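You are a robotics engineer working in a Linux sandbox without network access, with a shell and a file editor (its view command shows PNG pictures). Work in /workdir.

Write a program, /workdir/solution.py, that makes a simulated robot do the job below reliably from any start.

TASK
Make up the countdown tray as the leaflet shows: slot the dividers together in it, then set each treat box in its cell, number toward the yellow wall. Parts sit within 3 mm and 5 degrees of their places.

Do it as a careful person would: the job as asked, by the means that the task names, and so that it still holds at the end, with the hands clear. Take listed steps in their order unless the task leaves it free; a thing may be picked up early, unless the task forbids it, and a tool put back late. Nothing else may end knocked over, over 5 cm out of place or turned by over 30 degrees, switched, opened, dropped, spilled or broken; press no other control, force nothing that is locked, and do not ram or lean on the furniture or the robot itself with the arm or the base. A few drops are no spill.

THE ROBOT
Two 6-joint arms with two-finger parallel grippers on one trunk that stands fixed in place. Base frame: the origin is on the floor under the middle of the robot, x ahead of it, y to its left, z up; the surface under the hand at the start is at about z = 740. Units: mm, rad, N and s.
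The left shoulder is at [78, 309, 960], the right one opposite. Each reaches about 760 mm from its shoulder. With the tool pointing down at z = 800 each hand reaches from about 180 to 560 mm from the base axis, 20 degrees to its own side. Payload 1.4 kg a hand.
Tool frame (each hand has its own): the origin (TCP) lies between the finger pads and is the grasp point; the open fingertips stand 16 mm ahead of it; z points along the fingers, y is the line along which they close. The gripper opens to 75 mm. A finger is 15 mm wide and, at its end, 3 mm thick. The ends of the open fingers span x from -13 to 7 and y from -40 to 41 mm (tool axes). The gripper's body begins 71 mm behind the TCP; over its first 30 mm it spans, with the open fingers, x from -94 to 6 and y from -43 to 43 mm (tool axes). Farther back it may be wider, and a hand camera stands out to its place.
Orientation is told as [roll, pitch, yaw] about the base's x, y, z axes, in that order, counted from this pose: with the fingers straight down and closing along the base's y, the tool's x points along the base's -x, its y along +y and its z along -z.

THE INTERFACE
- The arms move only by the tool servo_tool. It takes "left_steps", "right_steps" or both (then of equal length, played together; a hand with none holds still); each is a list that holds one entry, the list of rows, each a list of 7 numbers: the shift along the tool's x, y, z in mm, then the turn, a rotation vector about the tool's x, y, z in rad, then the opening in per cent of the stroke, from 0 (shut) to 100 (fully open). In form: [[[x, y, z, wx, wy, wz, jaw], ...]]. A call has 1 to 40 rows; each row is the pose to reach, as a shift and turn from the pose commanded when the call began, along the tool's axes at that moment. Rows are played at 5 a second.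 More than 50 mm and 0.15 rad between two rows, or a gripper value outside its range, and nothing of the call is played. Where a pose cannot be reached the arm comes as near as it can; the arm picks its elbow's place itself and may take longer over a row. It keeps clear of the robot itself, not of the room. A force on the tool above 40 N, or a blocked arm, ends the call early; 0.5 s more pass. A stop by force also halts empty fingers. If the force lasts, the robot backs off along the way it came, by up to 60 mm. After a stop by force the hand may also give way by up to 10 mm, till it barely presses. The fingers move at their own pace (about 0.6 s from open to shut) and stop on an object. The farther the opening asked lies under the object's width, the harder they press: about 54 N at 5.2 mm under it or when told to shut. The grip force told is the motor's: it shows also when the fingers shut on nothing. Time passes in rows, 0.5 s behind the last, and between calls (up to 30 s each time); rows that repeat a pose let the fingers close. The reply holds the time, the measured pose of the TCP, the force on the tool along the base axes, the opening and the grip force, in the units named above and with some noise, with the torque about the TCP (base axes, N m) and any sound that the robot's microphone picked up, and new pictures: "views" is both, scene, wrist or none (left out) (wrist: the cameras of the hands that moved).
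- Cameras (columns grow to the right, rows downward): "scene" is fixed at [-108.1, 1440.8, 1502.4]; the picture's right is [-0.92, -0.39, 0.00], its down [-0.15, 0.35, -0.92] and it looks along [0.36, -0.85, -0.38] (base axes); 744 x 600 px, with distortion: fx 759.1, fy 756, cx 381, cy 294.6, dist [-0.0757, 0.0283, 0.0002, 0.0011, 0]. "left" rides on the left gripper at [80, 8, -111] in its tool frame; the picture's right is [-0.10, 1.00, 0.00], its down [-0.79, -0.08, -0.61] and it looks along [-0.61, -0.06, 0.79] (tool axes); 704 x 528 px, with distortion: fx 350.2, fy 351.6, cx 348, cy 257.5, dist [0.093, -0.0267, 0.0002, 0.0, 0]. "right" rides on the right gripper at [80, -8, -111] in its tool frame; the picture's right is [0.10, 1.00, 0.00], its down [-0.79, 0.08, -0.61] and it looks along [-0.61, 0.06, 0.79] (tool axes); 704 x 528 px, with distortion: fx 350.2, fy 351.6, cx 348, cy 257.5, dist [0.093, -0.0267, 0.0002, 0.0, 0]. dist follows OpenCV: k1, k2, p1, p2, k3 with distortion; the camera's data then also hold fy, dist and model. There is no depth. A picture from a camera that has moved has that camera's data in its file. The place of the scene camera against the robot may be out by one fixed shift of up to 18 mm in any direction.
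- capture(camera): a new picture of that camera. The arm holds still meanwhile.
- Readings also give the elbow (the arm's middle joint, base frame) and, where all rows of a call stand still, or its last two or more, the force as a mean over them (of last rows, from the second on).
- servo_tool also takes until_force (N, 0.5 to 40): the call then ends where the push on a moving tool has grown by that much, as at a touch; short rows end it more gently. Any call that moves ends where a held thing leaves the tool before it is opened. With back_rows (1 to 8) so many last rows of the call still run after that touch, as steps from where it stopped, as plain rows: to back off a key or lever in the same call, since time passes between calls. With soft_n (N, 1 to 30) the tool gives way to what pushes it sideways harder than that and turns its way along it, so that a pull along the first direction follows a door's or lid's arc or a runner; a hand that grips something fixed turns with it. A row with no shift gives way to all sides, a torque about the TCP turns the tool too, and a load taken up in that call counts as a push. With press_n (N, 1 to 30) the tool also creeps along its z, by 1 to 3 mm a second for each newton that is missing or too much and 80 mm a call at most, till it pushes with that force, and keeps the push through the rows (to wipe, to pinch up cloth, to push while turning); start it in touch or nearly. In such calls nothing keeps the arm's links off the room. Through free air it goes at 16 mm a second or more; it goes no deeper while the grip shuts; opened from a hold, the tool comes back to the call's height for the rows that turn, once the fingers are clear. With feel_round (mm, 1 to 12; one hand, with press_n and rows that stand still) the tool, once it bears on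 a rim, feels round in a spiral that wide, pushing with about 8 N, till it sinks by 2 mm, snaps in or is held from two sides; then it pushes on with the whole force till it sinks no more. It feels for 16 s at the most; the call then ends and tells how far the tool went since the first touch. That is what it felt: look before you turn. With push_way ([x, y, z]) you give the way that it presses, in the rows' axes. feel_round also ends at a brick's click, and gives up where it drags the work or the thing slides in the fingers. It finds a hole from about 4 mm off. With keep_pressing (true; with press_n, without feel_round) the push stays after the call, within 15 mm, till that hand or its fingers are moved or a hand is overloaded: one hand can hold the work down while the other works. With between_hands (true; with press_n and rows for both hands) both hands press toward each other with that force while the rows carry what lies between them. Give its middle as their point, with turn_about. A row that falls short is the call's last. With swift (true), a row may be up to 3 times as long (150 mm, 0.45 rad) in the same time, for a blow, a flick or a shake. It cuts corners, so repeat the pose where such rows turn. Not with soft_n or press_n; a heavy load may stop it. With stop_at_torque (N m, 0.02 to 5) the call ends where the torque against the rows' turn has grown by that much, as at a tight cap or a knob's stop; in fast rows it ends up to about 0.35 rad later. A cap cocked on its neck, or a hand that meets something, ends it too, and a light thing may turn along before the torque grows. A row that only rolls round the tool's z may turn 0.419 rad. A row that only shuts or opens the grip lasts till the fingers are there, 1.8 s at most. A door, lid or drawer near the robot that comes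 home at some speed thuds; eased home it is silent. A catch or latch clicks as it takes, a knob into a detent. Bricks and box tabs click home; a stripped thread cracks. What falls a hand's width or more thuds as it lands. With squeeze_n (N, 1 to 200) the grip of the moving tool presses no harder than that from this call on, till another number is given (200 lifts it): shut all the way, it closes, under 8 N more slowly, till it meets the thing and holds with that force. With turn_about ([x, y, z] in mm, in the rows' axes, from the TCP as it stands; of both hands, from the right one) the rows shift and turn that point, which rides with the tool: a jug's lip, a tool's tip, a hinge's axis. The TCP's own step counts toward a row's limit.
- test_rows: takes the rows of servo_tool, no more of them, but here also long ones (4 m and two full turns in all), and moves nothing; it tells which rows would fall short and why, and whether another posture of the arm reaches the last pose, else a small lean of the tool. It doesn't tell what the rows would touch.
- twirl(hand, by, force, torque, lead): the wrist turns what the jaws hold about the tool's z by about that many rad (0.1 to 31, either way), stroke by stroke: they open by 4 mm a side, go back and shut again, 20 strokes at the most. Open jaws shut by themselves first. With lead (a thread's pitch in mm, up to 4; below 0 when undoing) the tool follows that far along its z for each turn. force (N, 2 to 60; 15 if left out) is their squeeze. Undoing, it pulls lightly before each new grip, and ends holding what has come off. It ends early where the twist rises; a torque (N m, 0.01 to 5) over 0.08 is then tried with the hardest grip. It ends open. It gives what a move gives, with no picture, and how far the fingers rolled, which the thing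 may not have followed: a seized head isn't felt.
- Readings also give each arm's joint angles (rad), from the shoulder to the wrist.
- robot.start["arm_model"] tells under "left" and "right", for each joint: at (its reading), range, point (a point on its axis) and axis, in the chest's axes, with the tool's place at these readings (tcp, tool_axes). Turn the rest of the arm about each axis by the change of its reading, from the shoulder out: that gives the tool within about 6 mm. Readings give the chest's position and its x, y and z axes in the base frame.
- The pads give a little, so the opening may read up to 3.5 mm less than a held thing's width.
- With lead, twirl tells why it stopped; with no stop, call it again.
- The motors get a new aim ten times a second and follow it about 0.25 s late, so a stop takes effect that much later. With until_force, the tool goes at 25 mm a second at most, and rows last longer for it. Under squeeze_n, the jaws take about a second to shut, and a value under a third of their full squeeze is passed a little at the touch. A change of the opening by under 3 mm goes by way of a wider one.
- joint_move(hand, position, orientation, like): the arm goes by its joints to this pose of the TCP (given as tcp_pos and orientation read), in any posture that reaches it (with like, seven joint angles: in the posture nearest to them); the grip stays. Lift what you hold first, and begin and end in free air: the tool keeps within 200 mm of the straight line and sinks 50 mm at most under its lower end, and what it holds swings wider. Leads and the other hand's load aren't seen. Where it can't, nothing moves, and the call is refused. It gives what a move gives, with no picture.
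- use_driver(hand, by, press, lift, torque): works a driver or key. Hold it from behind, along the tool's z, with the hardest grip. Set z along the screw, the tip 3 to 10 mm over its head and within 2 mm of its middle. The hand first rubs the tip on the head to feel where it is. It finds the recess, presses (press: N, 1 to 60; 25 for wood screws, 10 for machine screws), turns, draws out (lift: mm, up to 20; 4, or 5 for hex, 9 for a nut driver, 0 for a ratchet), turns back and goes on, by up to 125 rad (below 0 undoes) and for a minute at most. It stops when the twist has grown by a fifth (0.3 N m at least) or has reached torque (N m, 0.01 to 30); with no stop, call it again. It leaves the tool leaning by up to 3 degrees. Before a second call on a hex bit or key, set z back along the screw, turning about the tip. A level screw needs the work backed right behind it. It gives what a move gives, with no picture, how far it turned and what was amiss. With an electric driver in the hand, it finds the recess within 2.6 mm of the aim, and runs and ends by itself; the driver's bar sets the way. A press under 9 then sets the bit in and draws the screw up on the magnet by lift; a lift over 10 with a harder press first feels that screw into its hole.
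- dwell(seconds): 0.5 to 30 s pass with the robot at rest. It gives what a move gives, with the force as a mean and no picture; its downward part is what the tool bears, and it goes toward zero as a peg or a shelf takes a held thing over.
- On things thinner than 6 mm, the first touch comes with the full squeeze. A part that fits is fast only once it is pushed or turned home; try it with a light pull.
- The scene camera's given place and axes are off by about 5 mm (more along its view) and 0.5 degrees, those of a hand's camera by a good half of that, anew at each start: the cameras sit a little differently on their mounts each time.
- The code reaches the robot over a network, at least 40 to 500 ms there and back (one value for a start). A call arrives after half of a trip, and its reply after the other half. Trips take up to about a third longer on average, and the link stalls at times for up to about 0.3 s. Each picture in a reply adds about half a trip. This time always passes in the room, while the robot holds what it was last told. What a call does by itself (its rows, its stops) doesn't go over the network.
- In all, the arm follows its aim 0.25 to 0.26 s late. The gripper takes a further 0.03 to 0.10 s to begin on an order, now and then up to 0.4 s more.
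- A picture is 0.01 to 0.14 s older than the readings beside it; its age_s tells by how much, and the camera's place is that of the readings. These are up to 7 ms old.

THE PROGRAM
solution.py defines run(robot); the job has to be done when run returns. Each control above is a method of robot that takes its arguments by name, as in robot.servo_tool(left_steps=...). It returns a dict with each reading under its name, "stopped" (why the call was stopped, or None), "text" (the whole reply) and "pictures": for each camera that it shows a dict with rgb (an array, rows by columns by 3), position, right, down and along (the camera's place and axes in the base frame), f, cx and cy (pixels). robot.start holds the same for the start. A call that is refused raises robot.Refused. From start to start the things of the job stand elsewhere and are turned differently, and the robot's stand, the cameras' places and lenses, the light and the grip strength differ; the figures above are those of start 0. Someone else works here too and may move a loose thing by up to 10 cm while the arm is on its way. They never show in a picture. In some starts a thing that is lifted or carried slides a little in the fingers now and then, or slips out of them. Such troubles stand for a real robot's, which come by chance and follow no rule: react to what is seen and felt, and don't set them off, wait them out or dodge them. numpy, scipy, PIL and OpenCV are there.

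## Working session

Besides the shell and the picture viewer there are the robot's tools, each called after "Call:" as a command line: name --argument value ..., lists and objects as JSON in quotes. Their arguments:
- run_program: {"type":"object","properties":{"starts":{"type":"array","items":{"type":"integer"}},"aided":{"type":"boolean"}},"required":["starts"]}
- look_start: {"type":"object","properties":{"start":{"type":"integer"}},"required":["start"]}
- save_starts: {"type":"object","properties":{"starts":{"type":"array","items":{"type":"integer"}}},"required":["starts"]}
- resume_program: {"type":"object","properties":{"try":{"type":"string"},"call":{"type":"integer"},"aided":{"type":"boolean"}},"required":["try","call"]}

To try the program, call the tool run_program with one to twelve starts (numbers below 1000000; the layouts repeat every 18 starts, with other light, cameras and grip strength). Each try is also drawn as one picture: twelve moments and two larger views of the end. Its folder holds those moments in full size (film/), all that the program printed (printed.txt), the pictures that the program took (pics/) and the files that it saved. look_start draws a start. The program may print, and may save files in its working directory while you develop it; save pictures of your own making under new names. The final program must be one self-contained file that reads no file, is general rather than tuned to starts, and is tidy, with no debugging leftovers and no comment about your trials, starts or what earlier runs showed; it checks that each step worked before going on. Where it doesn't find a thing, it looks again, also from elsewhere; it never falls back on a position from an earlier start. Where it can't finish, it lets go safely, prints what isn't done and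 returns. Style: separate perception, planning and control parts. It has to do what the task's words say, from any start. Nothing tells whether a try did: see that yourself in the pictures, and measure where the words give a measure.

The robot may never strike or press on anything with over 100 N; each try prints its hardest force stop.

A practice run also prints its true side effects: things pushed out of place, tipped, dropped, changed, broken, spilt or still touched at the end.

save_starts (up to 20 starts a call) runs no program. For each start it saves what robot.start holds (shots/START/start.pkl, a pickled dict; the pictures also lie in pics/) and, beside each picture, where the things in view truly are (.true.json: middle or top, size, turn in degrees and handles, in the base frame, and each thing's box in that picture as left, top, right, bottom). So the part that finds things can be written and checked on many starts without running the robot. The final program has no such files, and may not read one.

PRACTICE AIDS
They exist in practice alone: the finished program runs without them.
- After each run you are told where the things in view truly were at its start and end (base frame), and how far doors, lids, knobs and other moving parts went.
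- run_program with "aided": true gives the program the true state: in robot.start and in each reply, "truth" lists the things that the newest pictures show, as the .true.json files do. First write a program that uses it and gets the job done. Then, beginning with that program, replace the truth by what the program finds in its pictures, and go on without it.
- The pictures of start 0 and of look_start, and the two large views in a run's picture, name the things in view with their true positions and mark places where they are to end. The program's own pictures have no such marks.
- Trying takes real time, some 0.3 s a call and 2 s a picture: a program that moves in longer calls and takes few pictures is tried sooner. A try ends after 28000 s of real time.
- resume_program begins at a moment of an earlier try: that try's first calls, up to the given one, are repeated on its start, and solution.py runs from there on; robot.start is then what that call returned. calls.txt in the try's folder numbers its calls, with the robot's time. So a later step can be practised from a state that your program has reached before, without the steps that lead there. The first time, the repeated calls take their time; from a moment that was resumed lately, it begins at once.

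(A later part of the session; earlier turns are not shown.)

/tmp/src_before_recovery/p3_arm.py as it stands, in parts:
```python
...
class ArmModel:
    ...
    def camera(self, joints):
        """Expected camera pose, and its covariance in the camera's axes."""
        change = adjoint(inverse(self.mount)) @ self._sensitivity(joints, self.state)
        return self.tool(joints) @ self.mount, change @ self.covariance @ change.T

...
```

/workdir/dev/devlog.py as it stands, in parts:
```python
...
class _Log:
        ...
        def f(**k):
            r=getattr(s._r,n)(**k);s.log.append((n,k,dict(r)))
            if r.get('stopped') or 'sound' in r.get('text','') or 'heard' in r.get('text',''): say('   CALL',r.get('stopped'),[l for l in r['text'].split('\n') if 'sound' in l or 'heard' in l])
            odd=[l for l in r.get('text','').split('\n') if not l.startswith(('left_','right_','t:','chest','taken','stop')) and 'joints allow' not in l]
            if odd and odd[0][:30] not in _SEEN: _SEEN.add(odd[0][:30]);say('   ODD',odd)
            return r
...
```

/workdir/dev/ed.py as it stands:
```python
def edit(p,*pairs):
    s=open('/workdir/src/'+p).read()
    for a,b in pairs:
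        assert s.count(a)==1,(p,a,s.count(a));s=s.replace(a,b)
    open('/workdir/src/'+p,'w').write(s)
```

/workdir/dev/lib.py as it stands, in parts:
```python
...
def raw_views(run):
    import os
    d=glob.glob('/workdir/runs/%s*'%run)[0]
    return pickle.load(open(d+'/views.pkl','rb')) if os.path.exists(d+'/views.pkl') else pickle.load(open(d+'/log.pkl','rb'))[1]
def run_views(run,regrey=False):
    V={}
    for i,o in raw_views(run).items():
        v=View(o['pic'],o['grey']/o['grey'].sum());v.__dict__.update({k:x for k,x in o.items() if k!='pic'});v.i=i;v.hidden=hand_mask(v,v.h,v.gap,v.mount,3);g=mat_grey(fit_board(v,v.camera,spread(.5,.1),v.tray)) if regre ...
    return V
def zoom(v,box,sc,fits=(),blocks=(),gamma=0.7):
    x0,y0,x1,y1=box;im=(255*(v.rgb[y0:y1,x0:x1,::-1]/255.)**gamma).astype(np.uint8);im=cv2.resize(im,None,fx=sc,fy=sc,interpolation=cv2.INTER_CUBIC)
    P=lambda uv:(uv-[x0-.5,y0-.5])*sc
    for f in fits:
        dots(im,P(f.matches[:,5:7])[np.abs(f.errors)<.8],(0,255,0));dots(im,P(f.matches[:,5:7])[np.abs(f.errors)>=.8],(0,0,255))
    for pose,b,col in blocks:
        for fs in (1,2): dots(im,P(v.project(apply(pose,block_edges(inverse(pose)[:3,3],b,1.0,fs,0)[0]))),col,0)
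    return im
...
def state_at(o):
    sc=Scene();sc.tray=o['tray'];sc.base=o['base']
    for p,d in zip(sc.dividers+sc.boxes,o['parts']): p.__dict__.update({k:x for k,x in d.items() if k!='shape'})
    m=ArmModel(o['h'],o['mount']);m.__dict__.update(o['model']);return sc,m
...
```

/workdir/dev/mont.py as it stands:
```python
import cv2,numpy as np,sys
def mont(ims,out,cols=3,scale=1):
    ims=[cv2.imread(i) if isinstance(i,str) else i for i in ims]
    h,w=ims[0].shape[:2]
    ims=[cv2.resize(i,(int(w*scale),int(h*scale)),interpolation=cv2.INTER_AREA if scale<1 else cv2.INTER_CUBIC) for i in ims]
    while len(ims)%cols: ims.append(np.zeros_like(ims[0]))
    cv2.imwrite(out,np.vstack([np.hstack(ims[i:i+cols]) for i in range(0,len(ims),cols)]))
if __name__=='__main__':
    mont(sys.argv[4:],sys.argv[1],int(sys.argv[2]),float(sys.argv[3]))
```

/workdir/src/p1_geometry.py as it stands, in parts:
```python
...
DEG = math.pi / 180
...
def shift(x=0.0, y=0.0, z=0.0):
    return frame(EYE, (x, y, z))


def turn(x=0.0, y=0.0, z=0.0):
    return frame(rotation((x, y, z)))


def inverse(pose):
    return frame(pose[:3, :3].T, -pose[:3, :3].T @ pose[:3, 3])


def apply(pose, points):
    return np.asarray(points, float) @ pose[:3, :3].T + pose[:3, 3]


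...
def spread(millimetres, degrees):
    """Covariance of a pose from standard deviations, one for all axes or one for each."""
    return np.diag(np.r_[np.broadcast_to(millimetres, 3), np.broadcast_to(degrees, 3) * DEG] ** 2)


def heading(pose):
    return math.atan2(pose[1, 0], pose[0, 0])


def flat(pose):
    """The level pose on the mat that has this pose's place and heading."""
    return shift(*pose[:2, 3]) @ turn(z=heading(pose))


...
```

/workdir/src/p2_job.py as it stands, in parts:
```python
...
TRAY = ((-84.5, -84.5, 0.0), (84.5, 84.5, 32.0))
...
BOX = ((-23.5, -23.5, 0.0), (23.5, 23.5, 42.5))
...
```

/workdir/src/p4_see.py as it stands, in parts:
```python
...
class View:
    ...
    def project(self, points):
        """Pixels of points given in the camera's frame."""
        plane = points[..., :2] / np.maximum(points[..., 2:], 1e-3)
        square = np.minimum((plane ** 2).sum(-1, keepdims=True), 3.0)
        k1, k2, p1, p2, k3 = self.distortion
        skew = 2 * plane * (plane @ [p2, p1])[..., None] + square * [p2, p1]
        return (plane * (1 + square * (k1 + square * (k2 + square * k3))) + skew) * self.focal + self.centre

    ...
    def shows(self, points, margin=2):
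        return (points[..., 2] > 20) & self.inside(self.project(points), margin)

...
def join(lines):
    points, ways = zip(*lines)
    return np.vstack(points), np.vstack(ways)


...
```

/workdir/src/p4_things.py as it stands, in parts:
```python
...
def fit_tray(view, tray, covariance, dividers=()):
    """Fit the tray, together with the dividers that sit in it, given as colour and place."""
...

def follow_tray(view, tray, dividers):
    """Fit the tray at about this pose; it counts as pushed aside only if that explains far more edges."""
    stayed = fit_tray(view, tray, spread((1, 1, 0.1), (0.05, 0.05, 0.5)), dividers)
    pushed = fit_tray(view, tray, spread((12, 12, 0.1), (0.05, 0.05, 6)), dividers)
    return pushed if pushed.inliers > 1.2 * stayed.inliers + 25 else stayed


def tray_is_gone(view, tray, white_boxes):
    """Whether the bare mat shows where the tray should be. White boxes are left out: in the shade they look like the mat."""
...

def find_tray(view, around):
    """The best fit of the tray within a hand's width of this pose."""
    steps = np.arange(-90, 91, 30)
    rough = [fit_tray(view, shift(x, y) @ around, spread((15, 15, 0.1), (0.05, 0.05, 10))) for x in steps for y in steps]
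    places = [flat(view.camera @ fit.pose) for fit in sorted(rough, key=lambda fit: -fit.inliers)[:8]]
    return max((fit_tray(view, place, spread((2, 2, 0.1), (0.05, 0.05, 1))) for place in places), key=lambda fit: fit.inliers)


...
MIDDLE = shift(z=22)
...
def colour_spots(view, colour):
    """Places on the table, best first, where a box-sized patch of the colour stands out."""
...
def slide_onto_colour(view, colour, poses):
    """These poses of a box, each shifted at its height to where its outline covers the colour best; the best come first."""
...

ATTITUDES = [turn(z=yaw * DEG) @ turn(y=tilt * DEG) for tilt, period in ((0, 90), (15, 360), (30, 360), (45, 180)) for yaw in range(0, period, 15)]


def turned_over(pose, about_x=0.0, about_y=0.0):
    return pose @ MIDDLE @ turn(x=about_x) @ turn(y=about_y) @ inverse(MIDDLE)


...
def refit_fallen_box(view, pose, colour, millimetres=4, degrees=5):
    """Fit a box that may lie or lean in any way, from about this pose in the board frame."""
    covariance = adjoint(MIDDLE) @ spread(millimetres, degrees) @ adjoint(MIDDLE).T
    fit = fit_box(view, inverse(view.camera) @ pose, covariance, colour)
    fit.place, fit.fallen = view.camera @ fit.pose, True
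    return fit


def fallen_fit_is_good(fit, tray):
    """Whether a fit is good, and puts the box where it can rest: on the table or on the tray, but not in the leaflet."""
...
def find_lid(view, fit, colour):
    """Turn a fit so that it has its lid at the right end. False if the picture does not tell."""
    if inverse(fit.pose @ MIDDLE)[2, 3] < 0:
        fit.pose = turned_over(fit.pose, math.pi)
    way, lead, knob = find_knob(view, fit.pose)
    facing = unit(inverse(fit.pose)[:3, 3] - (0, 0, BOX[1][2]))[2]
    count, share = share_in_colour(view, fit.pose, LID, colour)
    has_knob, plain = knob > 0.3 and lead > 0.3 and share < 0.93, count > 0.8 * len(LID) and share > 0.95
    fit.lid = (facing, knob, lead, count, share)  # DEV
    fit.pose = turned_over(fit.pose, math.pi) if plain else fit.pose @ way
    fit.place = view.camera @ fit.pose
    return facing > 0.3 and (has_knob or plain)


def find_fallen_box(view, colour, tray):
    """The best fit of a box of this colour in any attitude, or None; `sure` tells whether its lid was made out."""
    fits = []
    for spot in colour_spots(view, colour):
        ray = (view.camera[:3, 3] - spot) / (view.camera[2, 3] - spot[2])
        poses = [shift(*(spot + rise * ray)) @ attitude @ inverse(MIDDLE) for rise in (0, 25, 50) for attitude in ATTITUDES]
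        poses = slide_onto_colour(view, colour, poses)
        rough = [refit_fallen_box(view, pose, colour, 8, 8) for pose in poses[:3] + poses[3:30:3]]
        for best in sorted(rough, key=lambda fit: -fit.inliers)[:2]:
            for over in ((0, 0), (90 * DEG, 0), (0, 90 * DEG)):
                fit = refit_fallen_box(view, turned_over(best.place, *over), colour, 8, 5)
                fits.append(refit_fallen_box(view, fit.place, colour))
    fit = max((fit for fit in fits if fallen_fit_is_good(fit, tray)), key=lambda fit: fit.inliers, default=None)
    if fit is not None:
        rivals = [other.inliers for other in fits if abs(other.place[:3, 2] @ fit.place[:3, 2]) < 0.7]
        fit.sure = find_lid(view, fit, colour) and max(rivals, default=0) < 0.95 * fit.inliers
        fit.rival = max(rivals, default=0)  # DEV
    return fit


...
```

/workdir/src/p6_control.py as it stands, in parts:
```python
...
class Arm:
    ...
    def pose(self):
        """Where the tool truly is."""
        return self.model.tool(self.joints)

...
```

View /workdir/pics/a.png

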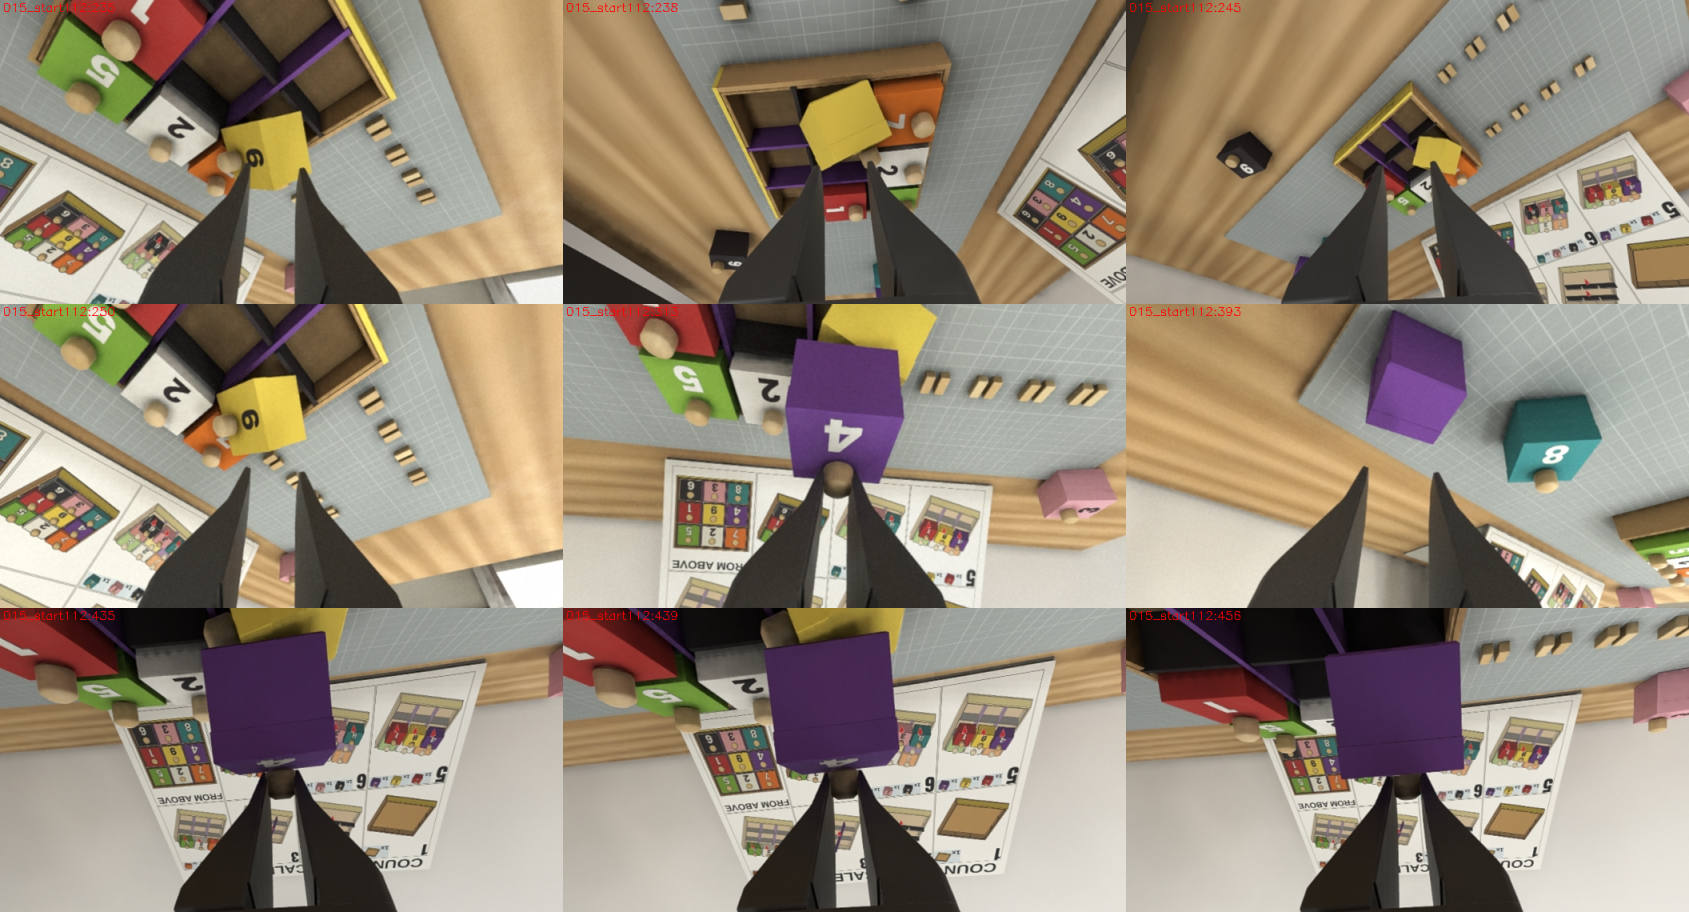

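```bash
cd /workdir; cat dev/lib.py | head -80; grep -i "tray" runs/015_start112/*.txt | grep -v debug.txt | grep -v SEEK | head; ls runs/015_start112 runs/015_start112/pics | head -30
```

```text
import glob,pickle,sys,json
sys.path.insert(0,'/workdir/dev')
from mont import mont
for _f in sorted(glob.glob('/workdir/src/p*.py')): exec(compile(open(_f).read(),_f,'exec'))
def dbg(*a): pass
say=print
np.set_printoptions(precision=2,suppress=True,linewidth=200)
class Fake:
    def __init__(s,start): s.start=start
def truth(s):
    T={}
    for c in ['scene','right','left']:
        for t in json.load(open(f'/workdir/shots/{s}/pics/000_{c}.true.json'))['things']: T.setdefault(t['name'],t)
    d=min([t for c in ['scene','right','left'] for t in json.load(open(f'/workdir/shots/{s}/pics/000_{c}.true.json'))['things'] if 'divider' in t['name']],key=lambda t:t['centre'][1])
    T['tray']=(d['centre'][0],d['centre'][1]-125)
    return T
def bgr(v): return v.rgb[...,::-1].astype(np.uint8).copy()
def dots(im,uv,col,r=1):
    for p in np.clip(uv,-9999,9999): cv2.circle(im,tuple(np.round(p).astype(int)),r,col,-1)
def load_views():
    V=[]
    for o in pickle.load(open('/workdir/dev/views.pkl','rb')):
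        v=View(o['pic'],o['grey']/o['grey'].sum());v.__dict__.update({k:x for k,x in o.items() if k!='pic'});v.hidden=hand_mask(v,v.h,v.gap,v.mount,3);v.on_board=True;g=mat_grey(fit_board(v,v.camera,spread(.5,.1),np.eye(4)));v.palette=Palette(g if g is not None else np.full(3,v.level/3.1));V.append(v)
    return V
def raw_views(run):
    import os
    d=glob.glob('/workdir/runs/%s*'%run)[0]
    return pickle.load(open(d+'/views.pkl','rb')) if os.path.exists(d+'/views.pkl') else pickle.load(open(d+'/log.pkl','rb'))[1]
def run_views(run,regrey=False):
    V={}
    for i,o in raw_views(run).items():
        v=View(o['pic'],o['grey']/o['grey'].sum());v.__dict__.update({k:x for k,x in o.items() if k!='pic'});v.i=i;v.hidden=hand_mask(v,v.h,v.gap,v.mount,3);g=mat_grey(fit_board(v,v.camera,spread(.5,.1),v.tray)) if regrey else None;v.palette=Palette(v.grey if g is None else g);V[i]=v
    return V
def zoom(v,box,sc,fits=(),blocks=(),gamma=0.7):
    x0,y0,x1,y1=box;im=(255*(v.rgb[y0:y1,x0:x1,::-1]/255.)**gamma).astype(np.uint8);im=cv2.resize(im,None,fx=sc,fy=sc,interpolation=cv2.INTER_CUBIC)
    P=lambda uv:(uv-[x0-.5,y0-.5])*sc
    for f in fits:
        dots(im,P(f.matches[:,5:7])[np.abs(f.errors)<.8],(0,255,0));dots(im,P(f.matches[:,5:7])[np.abs(f.errors)>=.8],(0,0,255))
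    for pose,b,col in blocks:
        for fs in (1,2): dots(im,P(v.project(apply(pose,block_edges(inverse(pose)[:3,3],b,1.0,fs,0)[0]))),col,0)
    return im
def run_log(run): return pickle.load(open(glob.glob('/workdir/runs/%s*'%run)[0]+'/log.pkl','rb'))[0]
def state_at(o):
    sc=Scene();sc.tray=o['tray'];sc.base=o['base']
    for p,d in zip(sc.dividers+sc.boxes,o['parts']): p.__dict__.update({k:x for k,x in d.items() if k!='shape'})
    m=ArmModel(o['h'],o['mount']);m.__dict__.update(o['model']);return sc,m
def joints_at(L,i,h): return backward(h,inverse(arm_root(h))@read_tool(L[i][2],h))
runs/015_start112:
calls.txt
debug.txt
film
film.png
log.pkl
pics
printed.txt
solution.py

runs/015_start112/pics:
000_left.json
000_left.png
000_right.json
000_right.png
000_scene.json
000_scene.png
003_right.json
003_right.png
006_right.json
006_right.png
008_right.json
008_right.png
010_right.json
010_right.png
014_left.json
014_left.png
017_left.json
017_left.png
019_left.json
```

```bash
cd /workdir; cat > dev/t60.py <<'E'
exec(open('/workdir/dev/lib.py').read())
V=run_views('015_start112');print(len(V))
ims=[]
for i in (437,444,454):
    v=V[i];f=find_tray(v,v.tray);p=flat(v.camera@f.pose);print(i,v.tray[:2,3],heading(v.tray)/DEG,'->',p[:2,3],heading(p)/DEG,f.inliers,len(f.errors))
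    ims.append(zoom(v,(100,0,600,330),1.3,[f],[(inverse(v.camera)@v.tray,TRAY,(255,0,0))]))
mont(ims,'pics/a.png',3,1)
E
python dev/t60.py
```

```text
283
437 [4.27 3.73] -1.00046908852999 -> [6.93 2.21] -2.705940249815066 128 167
444 [7.06 2.08] -2.650317620240623 -> [7.24 1.96] -2.7159452688528347 121 162
454 [7.53 1.83] -2.7929789771003413 -> [-46.12   4.46] 0.036187348623571744 120 133
```

View /workdir/pics/a.png

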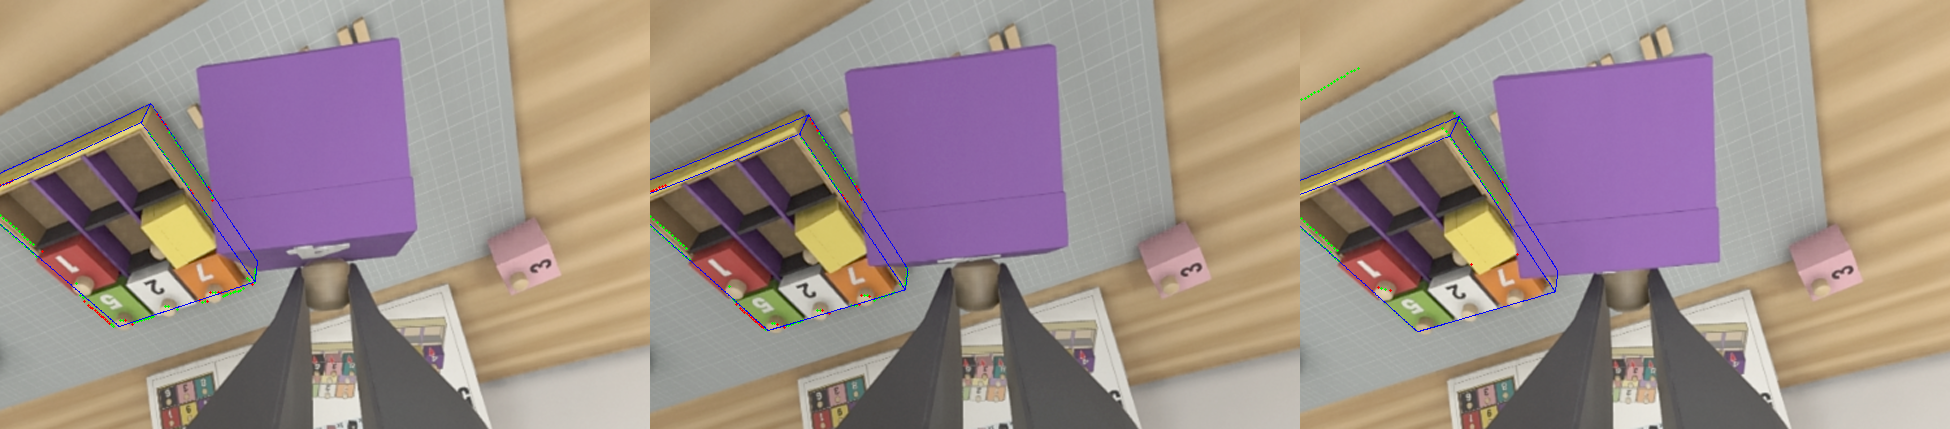

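```bash
cd /workdir; cat dev/ed.py; cat > /tmp/e.py <<'E'
import sys;sys.path.insert(0,'/workdir/dev')
from ed import edit
edit('src/p4_things.py',
('''def follow_tray(view, tray, dividers):
    """Fit the tray at about this pose; it counts as pushed aside only if that explains far more edges."""
    stayed = fit_tray(view, tray, spread((1, 1, 0.1), (0.05, 0.05, 0.5)), dividers)
    pushed = fit_tray(view, tray, spread((12, 12, 0.1), (0.05, 0.05, 6)), dividers)
    return pushed if pushed.inliers > 1.2 * stayed.inliers + 25 else stayed
''','''def unless_far_better(stayed, moved):
    """The tray counts as moved only if that explains far more edges."""
    return max([stayed] + [fit for fit in moved if fit.inliers > 1.2 * stayed.inliers + 25], key=lambda fit: fit.inliers)


def follow_tray(view, tray, dividers):
    """Fit the tray at about this pose."""
    stayed = fit_tray(view, tray, spread((1, 1, 0.1), (0.05, 0.05, 0.5)), dividers)
    return unless_far_better(stayed, [fit_tray(view, tray, spread((12, 12, 0.1), (0.05, 0.05, 6)), dividers)])
'''),
('''def find_tray(view, around):
    """The best fit of the tray within a hand's width of this pose."""
    steps = np.arange(-90, 91, 30)
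    rough = [fit_tray(view, shift(x, y) @ around, spread((15, 15, 0.1), (0.05, 0.05, 10))) for x in steps for y in steps]
    places = [flat(view.camera @ fit.pose) for fit in sorted(rough, key=lambda fit: -fit.inliers)[:8]]
    return max((fit_tray(view, place, spread((2, 2, 0.1), (0.05, 0.05, 1))) for place in places), key=lambda fit: fit.inliers)
''','''def find_tray(view, around, dividers, white_boxes):
    """The best fit of the tray within a hand's width of this pose."""
    steps = np.arange(-90, 91, 30)
    rough = [fit_tray(view, shift(x, y) @ around, spread((15, 15, 0.1), (0.05, 0.05, 10)), dividers) for x in steps for y in steps]
    places = [flat(view.camera @ fit.pose) for fit in sorted(rough, key=lambda fit: -fit.inliers)]
    places = [place for place in places if not tray_is_gone(view, place, white_boxes(place))][:8]
    return unless_far_better(follow_tray(view, around, dividers), [follow_tray(view, place, dividers) for place in places])
'''))
E
python /tmp/e.py; cat > dev/t61.py <<'E'
exec(open('/workdir/dev/lib.py').read())
import time
rng=np.random.default_rng(0)
for run in sys.argv[1:]:
    V=run_views(run)
    I=[i for i,v in V.items() if v.caller=='seek_tray']
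    for i in I[:: max(1,len(I)//7)]:
        v=V[i];sc,m=state_at(raw_views(run)[i]) if 0 else (None,None)
        seated=[(p['colour'],p['place']) for p in v.parts[:4] if p['seated']]
        wb=lambda t:[t@p['place'] for p in v.parts[4:] if p['colour']=='white' and p['seated']]
        out=[]
        for k in range(3):
            a=rng.uniform(0,6.3);d=rng.uniform(20,100)*(k>0)
            ar=shift(d*math.cos(a),d*math.sin(a))@v.tray@turn(z=rng.normal()*4*DEG*(k>0))
            t=time.time();f=find_tray(v,ar,seated,wb);p=flat(v.camera@f.pose)
            out.append('%6.1f %6.1f %5.1f n%3d'%(*p[:2,3],heading(p)/DEG,f.inliers))
        print(run,i,v.tray[:2,3],'%.1f'%(heading(v.tray)/DEG),'|'.join(out),'%.1fs'%(time.time()-t))
E
python dev/t61.py 015_start112 015_start113 013_start92 013_start96
```

```text
def edit(p,*pairs):
    s=open('/workdir/src/'+p).read()
    for a,b in pairs:
        assert s.count(a)==1,(p,a,s.count(a));s=s.replace(a,b)
    open('/workdir/src/'+p,'w').write(s)Traceback (most recent call last):
  File "/tmp/e.py", line 3, in <module>
    edit('src/p4_things.py',
    ~~~~^^^^^^^^^^^^^^^^^^^^
    ('''def follow_tray(view, tray, dividers):
    ^^^^^^^^^^^^^^^^^^^^^^^^^^^^^^^^^^^^^^^^^^
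    ...<26 lines>...
        return unless_far_better(follow_tray(view, around, dividers), [follow_tray(view, place, dividers) for place in places])
        ^^^^^^^^^^^^^^^^^^^^^^^^^^^^^^^^^^^^^^^^^^^^^^^^^^^^^^^^^^^^^^^^^^^^^^^^^^^^^^^^^^^^^^^^^^^^^^^^^^^^^^^^^^^^^^^^^^^^^^^
    '''))
    ^^^^^
  File "/workdir/dev/ed.py", line 2, in edit
    s=open('/workdir/src/'+p).read()
      ~~~~^^^^^^^^^^^^^^^^^^^
FileNotFoundError: [Errno 2] No such file or directory: '/workdir/src/src/p4_things.py'
Traceback (most recent call last):
  File "/workdir/dev/t61.py", line 15, in <module>
    t=time.time();f=find_tray(v,ar,seated,wb);p=flat(v.camera@f.pose)
                    ~~~~~~~~~^^^^^^^^^^^^^^^^
TypeError: find_tray() takes 2 positional arguments but 4 were given
```

```bash
cd /workdir; sed -i "s#edit('src/p4#edit('p4#" /tmp/e.py; python /tmp/e.py; python dev/t61.py 015_start112 015_start113 013_start92 013_start96
```

```text
015_start112 321 [1.22 1.42] -0.2    1.3    1.7  -0.2 n161|   1.3    1.7  -0.2 n162|   1.3    1.7  -0.2 n161 2.9s
015_start112 350 [3.48 3.09] -0.9    3.5    3.1  -0.9 n101|   3.5    3.1  -0.9 n101|   3.5    3.1  -0.9 n101 2.9s
015_start112 378 [4.04 3.52] -0.9    4.2    3.1  -1.1 n 57|   4.3    3.1  -1.3 n 60|   4.3    3.1  -1.3 n 63 2.2s
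015_start112 497 [-46.01   4.39] -0.8    4.7    3.5  -1.1 n257|   4.7    3.5  -1.0 n257|   4.7    3.5  -1.1 n258 2.8s
015_start112 651 [7.53 6.61] -2.2    7.5    6.6  -2.2 n109|   7.5    6.7  -2.2 n109|   7.5    6.7  -2.2 n109 2.9s
015_start112 740 [10.29  9.43] -3.3   10.3    9.4  -3.3 n 91|  10.3    9.4  -3.3 n 92|  10.3    9.4  -3.3 n 91 2.8s
015_start112 825 [13.48 12.64] -4.4   13.4   12.7  -4.4 n 12|  25.0  -24.0  -7.0 n  0| -16.3   32.3   2.7 n  4 2.0s
015_start112 861 [14.85 14.49] -4.9   14.9   14.5  -5.0 n214|  14.9   14.5  -5.0 n214|  14.9   14.5  -5.0 n214 3.0s
015_start113 66 [1.6  0.28] -0.2    1.6    0.3  -0.2 n280|   1.6    0.3  -0.2 n280|   1.6    0.3  -0.2 n280 2.3s
```

```bash
cd /workdir; cat > dev/t62.py <<'E'
exec(open('/workdir/dev/lib.py').read())
V=run_views('015_start112')
f=find_fallen_box(V[261],'yellow',V[261].tray);print(f.place,f.sure)
P=f.place
ims=[]
for i in (232,235,238,240,245,248,250,253,258,261):
    v=V[i];g=refit_fallen_box(v,P,'yellow');g2=find_fallen_box(v,'yellow',v.tray)
    print(i,'true: sh %.2f sup %.2f col %.2f n %d'%(g.shown,g.support,g.colour,g.inliers),(g.place@MIDDLE)[:3,3],g.place[:3,2],'| found',g2 and ((g2.place@MIDDLE)[:3,3],g2.place[:3,2],g2.inliers,round(g2.support,2),g2.sure), len(colour_spots(v,'yellow')))
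    c=v.project(apply(inverse(v.camera)@P,(0,0,22))).astype(int);c=np.clip(c,100,v.size-100)
    ims.append(zoom(v,(c[0]-100,c[1]-100,c[0]+100,c[1]+100),1.8,[g],[(g.pose,BOX,(255,0,0))]))
mont(ims,'pics/a.png',5,1)
E
python dev/t62.py
```

```text
[[ 0.88  0.33  0.35 -2.43]
 [-0.01  0.75 -0.66 67.36]
 [-0.48  0.57  0.66 35.82]
 [ 0.    0.    0.    1.  ]] False
232 true: sh 0.79 sup 1.32 col 1.00 n 96 [ 5.7  53.11 51.01] [ 0.35 -0.66  0.66] | found None 2
235 true: sh 0.83 sup 1.05 col 1.00 n 80 [ 6.14 51.95 50.37] [ 0.36 -0.66  0.66] | found (array([ 1.55, 58.58, 46.18]), array([0.27, 0.64, 0.72]), 66, 0.8, np.False_) 1
238 true: sh 0.98 sup 0.81 col 0.97 n 73 [ 6.85 53.9  50.07] [ 0.35 -0.65  0.68] | found None 2
240 true: sh 0.91 sup 0.83 col 1.00 n 70 [ 4.23 55.46 53.57] [ 0.36 -0.66  0.66] | found None 1
245 true: sh 0.86 sup 1.03 col 1.00 n 81 [ 5.02 54.24 52.06] [ 0.35 -0.65  0.68] | found (array([-5.37, 59.58, 65.07]), array([ 0.4 , -0.7 ,  0.59]), 67, 0.83, np.False_) 1
248 true: sh 1.00 sup 1.07 col 1.00 n 98 [ 6.86 52.12 50.32] [ 0.37 -0.66  0.65] | found None 1
250 true: sh 1.00 sup 1.10 col 1.00 n 101 [ 6.15 52.21 50.86] [ 0.36 -0.66  0.66] | found (array([ 5.48, 52.7 , 50.46]), array([ 0.91, -0.08, -0.4 ]), 95, 1.03, True) 1
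253 true: sh 0.99 sup 1.34 col 1.00 n 122 [ 7.18 52.97 50.78] [ 0.36 -0.67  0.65] | found None 1
258 true: sh 0.88 sup 0.95 col 1.00 n 77 [ 5.81 52.66 50.31] [ 0.36 -0.66  0.66] | found None 2
261 true: sh 0.90 sup 0.96 col 1.00 n 80 [ 5.46 52.88 50.41] [ 0.35 -0.66  0.67] | found (array([ 5.37, 52.89, 50.44]), array([ 0.35, -0.66,  0.66]), 79, 0.95, np.False_) 2
```

View /workdir/pics/a.png

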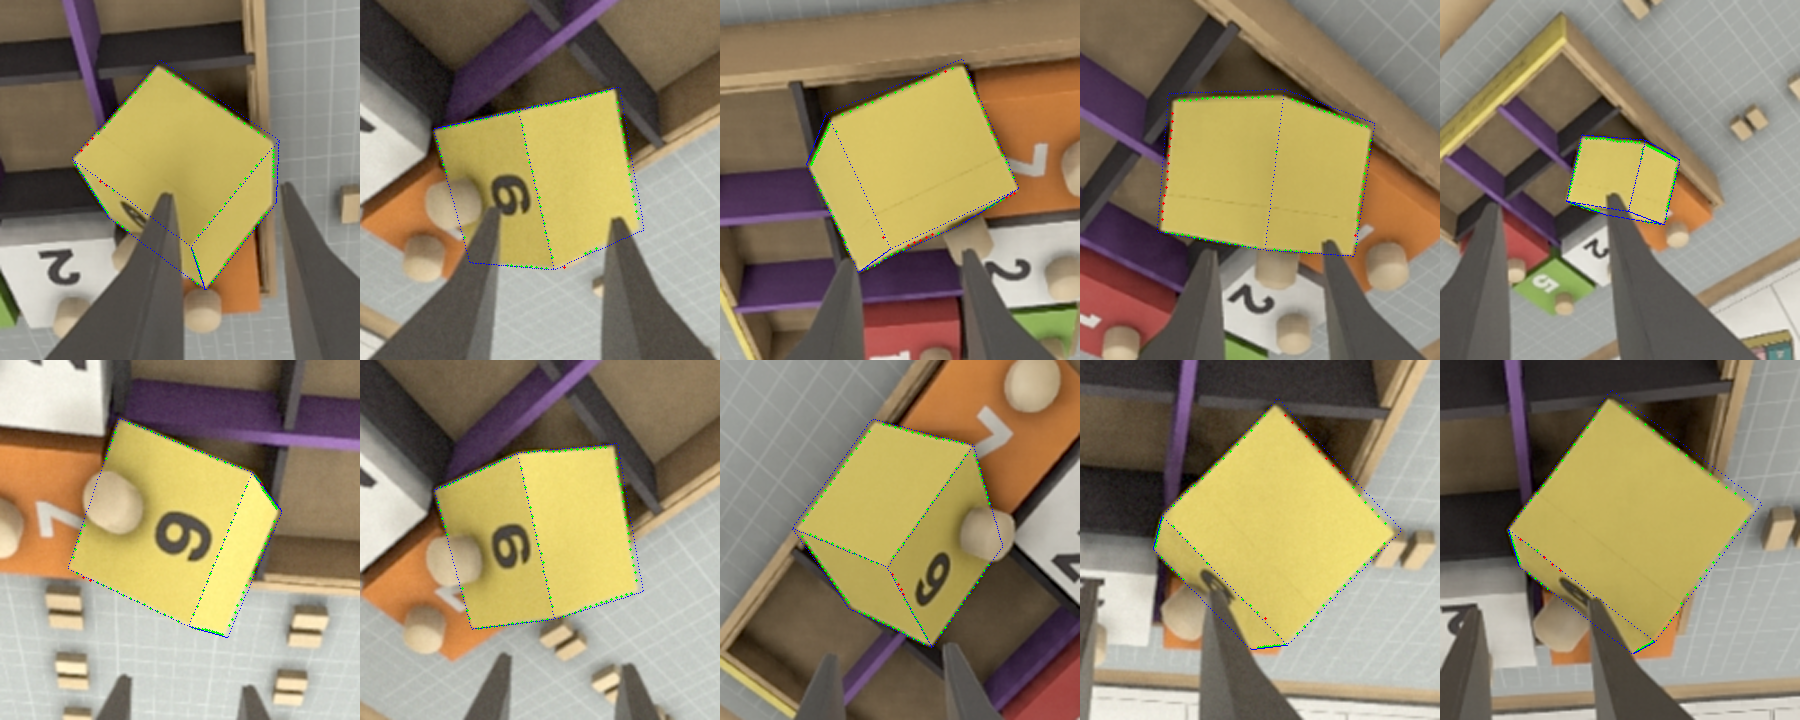

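```bash
cd /workdir; cat > /tmp/e.py <<'E'
import sys;sys.path.insert(0,'/workdir/dev')
from ed import edit
edit('p4_things.py',
('''ATTITUDES = [turn(z=yaw * DEG) @ turn(y=tilt * DEG) for tilt, period in ((0, 90), (15, 360), (30, 360), (45, 180)) for yaw in range(0, period, 15)]
''','''# The ways in which a cube can lie: its tilt, its spin under that tilt, and the turn after which it looks the same.
LEANS = ((0, 0, 90), (15, 0, 360), (30, 0, 360), (45, 0, 180), (21, 45, 360), (38, 45, 360), (55, 45, 120), (41, 23, 360), (41, -23, 360))
ATTITUDES = [turn(z=yaw * DEG) @ turn(y=tilt * DEG) @ turn(z=spin * DEG) for tilt, spin, period in LEANS for yaw in range(0, period, 15)]
'''),
('''    """Turn a fit so that it has its lid at the right end. False if the picture does not tell."""
''','''    """Turn a fit so that it has its lid at the right end, and note whether the knob or the plain bottom shows."""
'''),
('''    fit.place = view.camera @ fit.pose
    return facing > 0.3 and (has_knob or plain)
''','''    fit.place = view.camera @ fit.pose
    fit.shows_knob, fit.shows_bottom = facing > 0.3 and has_knob, facing > 0.3 and plain
'''),
('''def find_fallen_box(view, colour, tray):
    """The best fit of a box of this colour in any attitude, or None; `sure` tells whether its lid was made out."""
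    fits = []
    for spot in colour_spots(view, colour):
        ray = (view.camera[:3, 3] - spot) / (view.camera[2, 3] - spot[2])
        poses = [shift(*(spot + rise * ray)) @ attitude @ inverse(MIDDLE) for rise in (0, 25, 50) for attitude in ATTITUDES]
        poses = slide_onto_colour(view, colour, poses)
        rough = [refit_fallen_box(view, pose, colour, 8, 8) for pose in poses[:3] + poses[3:30:3]]
        for best in sorted(rough, key=lambda fit: -fit.inliers)[:2]:
            for over in ((0, 0), (90 * DEG, 0), (0, 90 * DEG)):
                fit = refit_fallen_box(view, turned_over(best.place, *over), colour, 8, 5)
                fits.append(refit_fallen_box(view, fit.place, colour))
    fit = max((fit for fit in fits if fallen_fit_is_good(fit, tray)), key=lambda fit: fit.inliers, default=None)
    if fit is not None:
        rivals = [other.inliers for other in fits if abs(other.place[:3, 2] @ fit.place[:3, 2]) < 0.7]
        fit.sure = find_lid(view, fit, colour) and max(rivals, default=0) < 0.95 * fit.inliers
        fit.rival = max(rivals, default=0)  # DEV
    return fit
''','''def find_fallen_box(view, colour, tray, hints):
    """The best fit of a box in any attitude, or None; `hints` are likely poses, `sure` tells whether its lid was made out."""
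    starts, fits = list(hints), []
    for spot in colour_spots(view, colour):
        ray = (view.camera[:3, 3] - spot) / (view.camera[2, 3] - spot[2])
        poses = [shift(*(spot + rise * ray)) @ attitude @ inverse(MIDDLE) for rise in (0, 25, 50) for attitude in ATTITUDES]
        poses = slide_onto_colour(view, colour, poses)
        rough = [refit_fallen_box(view, pose, colour, 8, 8) for pose in poses[:6] + poses[6:36:3]]
        starts += [fit.place for fit in sorted(rough, key=lambda fit: -fit.inliers)[:2]]
    for start, over in itertools.product(starts, ((0, 0), (90 * DEG, 0), (0, 90 * DEG))):
        fits.append(refit_fallen_box(view, refit_fallen_box(view, turned_over(start, *over), colour, 8, 5).place, colour))
    good = [fit for fit in fits if fallen_fit_is_good(fit, tray)]
    for fit in good:
        find_lid(view, fit, colour)
    fit = max(good, key=lambda fit: fit.inliers * (1 + 0.15 * fit.shows_knob), default=None)
    if fit is not None:
        rival = max((other.inliers for other in fits if abs(other.place[:3, 2] @ fit.place[:3, 2]) < 0.7), default=0)
        fit.sure = fit.shows_knob or fit.shows_bottom and rival < 0.9 * fit.inliers
        fit.rival = rival  # DEV
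    return fit
'''))
E
python /tmp/e.py; cat > dev/t62.py <<'E'
exec(open('/workdir/dev/lib.py').read())
import time
run,col=sys.argv[1:3]
V=run_views(run)
H=[]
for i in map(int,sys.argv[3:]):
    v=V[i];t=time.time();g=find_fallen_box(v,col,v.tray,[]);t=time.time()-t;h=find_fallen_box(v,col,v.tray,H[-2:]) if H else g
    S=lambda g:'None' if g is None else '%s %s n%d r%d s%.2f %s%s%s'%((g.place@MIDDLE)[:3,3].round(),g.place[:3,2],g.inliers,g.rival,g.support,'S'*g.sure,'K'*g.shows_knob,'B'*g.shows_bottom)
    print(i,'%.1fs'%t,S(g),'| hinted',S(h))
    if h: H.append(h.place)
E
python dev/t62.py 015_start112 yellow 232 235 238 240 245 248 250 253 258 261 880 882 884 886 888 890 &
python dev/t62.py 015_start112 purple 393 395 397 399 401 403 405 407 409 411 413 415 > /tmp/o2; wait; cat /tmp/o2
```

```text
232 2.4s None | hinted None
235 1.2s [ 6. 53. 50.] [ 0.09 -0.62  0.78] n58 r56 s0.79 SK | hinted [ 6. 53. 50.] [ 0.09 -0.62  0.78] n58 r56 s0.79 SKTraceback (most recent call last):
  File "/workdir/dev/t62.py", line 9, in <module>
    print(i,'%.1fs'%t,S(g),'| hinted',S(h))
                      ~^^^
  File "/workdir/dev/t62.py", line 8, in <lambda>
    S=lambda g:'None' if g is None else '%s %s n%d r%d s%.2f %s%s%s'%((g.place@MIDDLE)[:3,3].round(),g.place[:3,2],g.inliers,g.rival,g.support,'S'*g.sure,'K'*g.shows_knob,'B'*g.shows_bottom)
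                                                                                                                                                          ~~~^~~~~~~~~~~~~
TypeError: can't multiply sequence by non-int of type 'numpy.bool'
Traceback (most recent call last):
  File "/workdir/dev/t62.py", line 9, in <module>
    print(i,'%.1fs'%t,S(g),'| hinted',S(h))
                      ~^^^
  File "/workdir/dev/t62.py", line 8, in <lambda>
    S=lambda g:'None' if g is None else '%s %s n%d r%d s%.2f %s%s%s'%((g.place@MIDDLE)[:3,3].round(),g.place[:3,2],g.inliers,g.rival,g.support,'S'*g.sure,'K'*g.shows_knob,'B'*g.shows_bottom)
                                                                                                                                               ~~~^~~~~~~
TypeError: can't multiply sequence by non-int of type 'numpy.bool'
```

```bash
cd /workdir; sed -i "s/'S'\*g.sure,'K'\*g.shows_knob,'B'\*g.shows_bottom/'S'*int(g.sure),'K'*int(g.shows_knob),'B'*int(g.shows_bottom)/" dev/t62.py
python dev/t62.py 015_start112 yellow 232 235 238 240 245 248 250 253 258 261 880 882 884 886 888 890 &
python dev/t62.py 015_start112 purple 393 395 397 399 401 403 405 407 409 411 413 415 > /tmp/o2; wait; cat /tmp/o2
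```

```text
232 2.6s None | hinted None
235 1.3s [ 6. 53. 50.] [ 0.09 -0.62  0.78] n58 r56 s0.79 SK | hinted [ 6. 53. 50.] [ 0.09 -0.62  0.78] n58 r56 s0.79 SK
238 2.3s [ 7. 52. 47.] [-0.37  0.64 -0.68] n75 r62 s0.83  | hinted [ 7. 52. 47.] [-0.37  0.64 -0.68] n75 r62 s0.83 
240 1.3s [ 6. 55. 53.] [-0.32  0.62 -0.71] n66 r54 s0.76  | hinted [ 4. 55. 54.] [-0.36  0.65 -0.67] n68 r61 s0.81 
245 1.0s [ 7. 53. 49.] [ 0.34 -0.64  0.69] n74 r52 s0.94  | hinted [ 5. 54. 52.] [ 0.35 -0.65  0.67] n80 r60 s1.01 
248 1.3s None | hinted [ 7. 52. 50.] [ 0.37 -0.66  0.65] n99 r88 s1.08 SK
250 1.3s [ 6. 52. 51.] [ 0.36 -0.66  0.66] n96 r95 s1.04 SK | hinted [ 6. 52. 51.] [ 0.36 -0.66  0.66] n101 r95 s1.10 SK
253 1.2s [ 7. 53. 51.] [ 0.36 -0.67  0.65] n122 r72 s1.34 SK | hinted [ 7. 53. 51.] [ 0.36 -0.67  0.65] n122 r74 s1.34 SK
258 2.7s [ 6. 53. 50.] [ 0.36 -0.66  0.66] n77 r55 s0.95  | hinted [ 6. 53. 50.] [ 0.36 -0.66  0.66] n77 r55 s0.95 
261 2.7s None | hinted [ 5. 53. 50.] [ 0.35 -0.66  0.67] n80 r55 s0.96 
880 1.1s [34. 64. 18.] [ 0.15 -0.29 -0.94] n71 r93 s0.85 B | hinted [34. 64. 18.] [ 0.15 -0.29 -0.94] n71 r93 s0.85 B
882 1.5s [31. 64. 22.] [ 0.15 -0.31 -0.94] n75 r70 s0.83 B | hinted [31. 64. 22.] [ 0.15 -0.31 -0.94] n75 r70 s0.83 B
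884 1.2s None | hinted [30. 64. 23.] [ 0.13 -0.35 -0.93] n83 r72 s0.90 SB
886 1.5s [35. 59. 22.] [ 0.24  0.74 -0.62] n84 r85 s0.91  | hinted [35. 59. 22.] [ 0.24  0.74 -0.62] n84 r85 s0.91 
888 2.3s [20. 69. 34.] [-0.09 -0.89  0.44] n77 r68 s0.86  | hinted [20. 69. 34.] [-0.09 -0.89  0.44] n77 r70 s0.86 
890 1.4s None | hinted None
393 1.7s [  97. -407.   23.] [ 0.94  0.33 -0.04] n93 r85 s1.01 B | hinted [  97. -407.   23.] [ 0.94  0.33 -0.04] n93 r85 s1.01 B
395 1.3s [  96. -407.   23.] [0.95 0.31 0.05] n94 r78 s1.13 SB | hinted [  96. -407.   23.] [0.95 0.31 0.05] n97 r80 s1.17 SB
397 1.5s [  97. -407.   25.] [0.95 0.32 0.02] n78 r63 s0.85  | hinted [  97. -407.   25.] [0.95 0.32 0.02] n78 r63 s0.85 
399 1.5s [ 100. -409.   13.] [ 0.31 -0.95 -0.03] n90 r86 s0.98 B | hinted [  94. -406.   28.] [0.94 0.34 0.03] n107 r97 s1.19 
401 1.5s [  97. -408.   23.] [ 0.08  0.05 -1.  ] n86 r85 s0.93 B | hinted [  99. -407.   21.] [-0.03  0.02 -1.  ] n95 r94 s1.03 B
403 1.3s [  97. -407.   22.] [0.95 0.32 0.04] n98 r92 s1.07 B | hinted [  97. -407.   22.] [0.95 0.32 0.04] n98 r95 s1.07 B
405 1.3s None | hinted None
407 1.4s [  97. -407.   21.] [0.94 0.32 0.04] n93 r86 s1.04 B | hinted [  97. -407.   21.] [0.94 0.32 0.04] n94 r93 s1.06 B
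409 5.2s [  99. -407.   23.] [0.95 0.32 0.02] n92 r71 s1.00 SB | hinted [  99. -407.   23.] [0.95 0.32 0.02] n92 r71 s1.00 SB
411 1.2s [  97. -407.   21.] [0.95 0.32 0.04] n98 r92 s1.07 B | hinted [  97. -407.   21.] [0.95 0.32 0.04] n99 r94 s1.08 B
413 1.4s [  97. -407.   24.] [0.94 0.34 0.03] n74 r68 s0.80  | hinted [  97. -407.   25.] [0.95 0.32 0.01] n77 r68 s0.84 
415 1.6s [  97. -407.   23.] [0.95 0.31 0.  ] n98 r98 s1.07 B | hinted [  99. -407.   22.] [-0.03  0.01 -1.  ] n99 r98 s1.08 B
```

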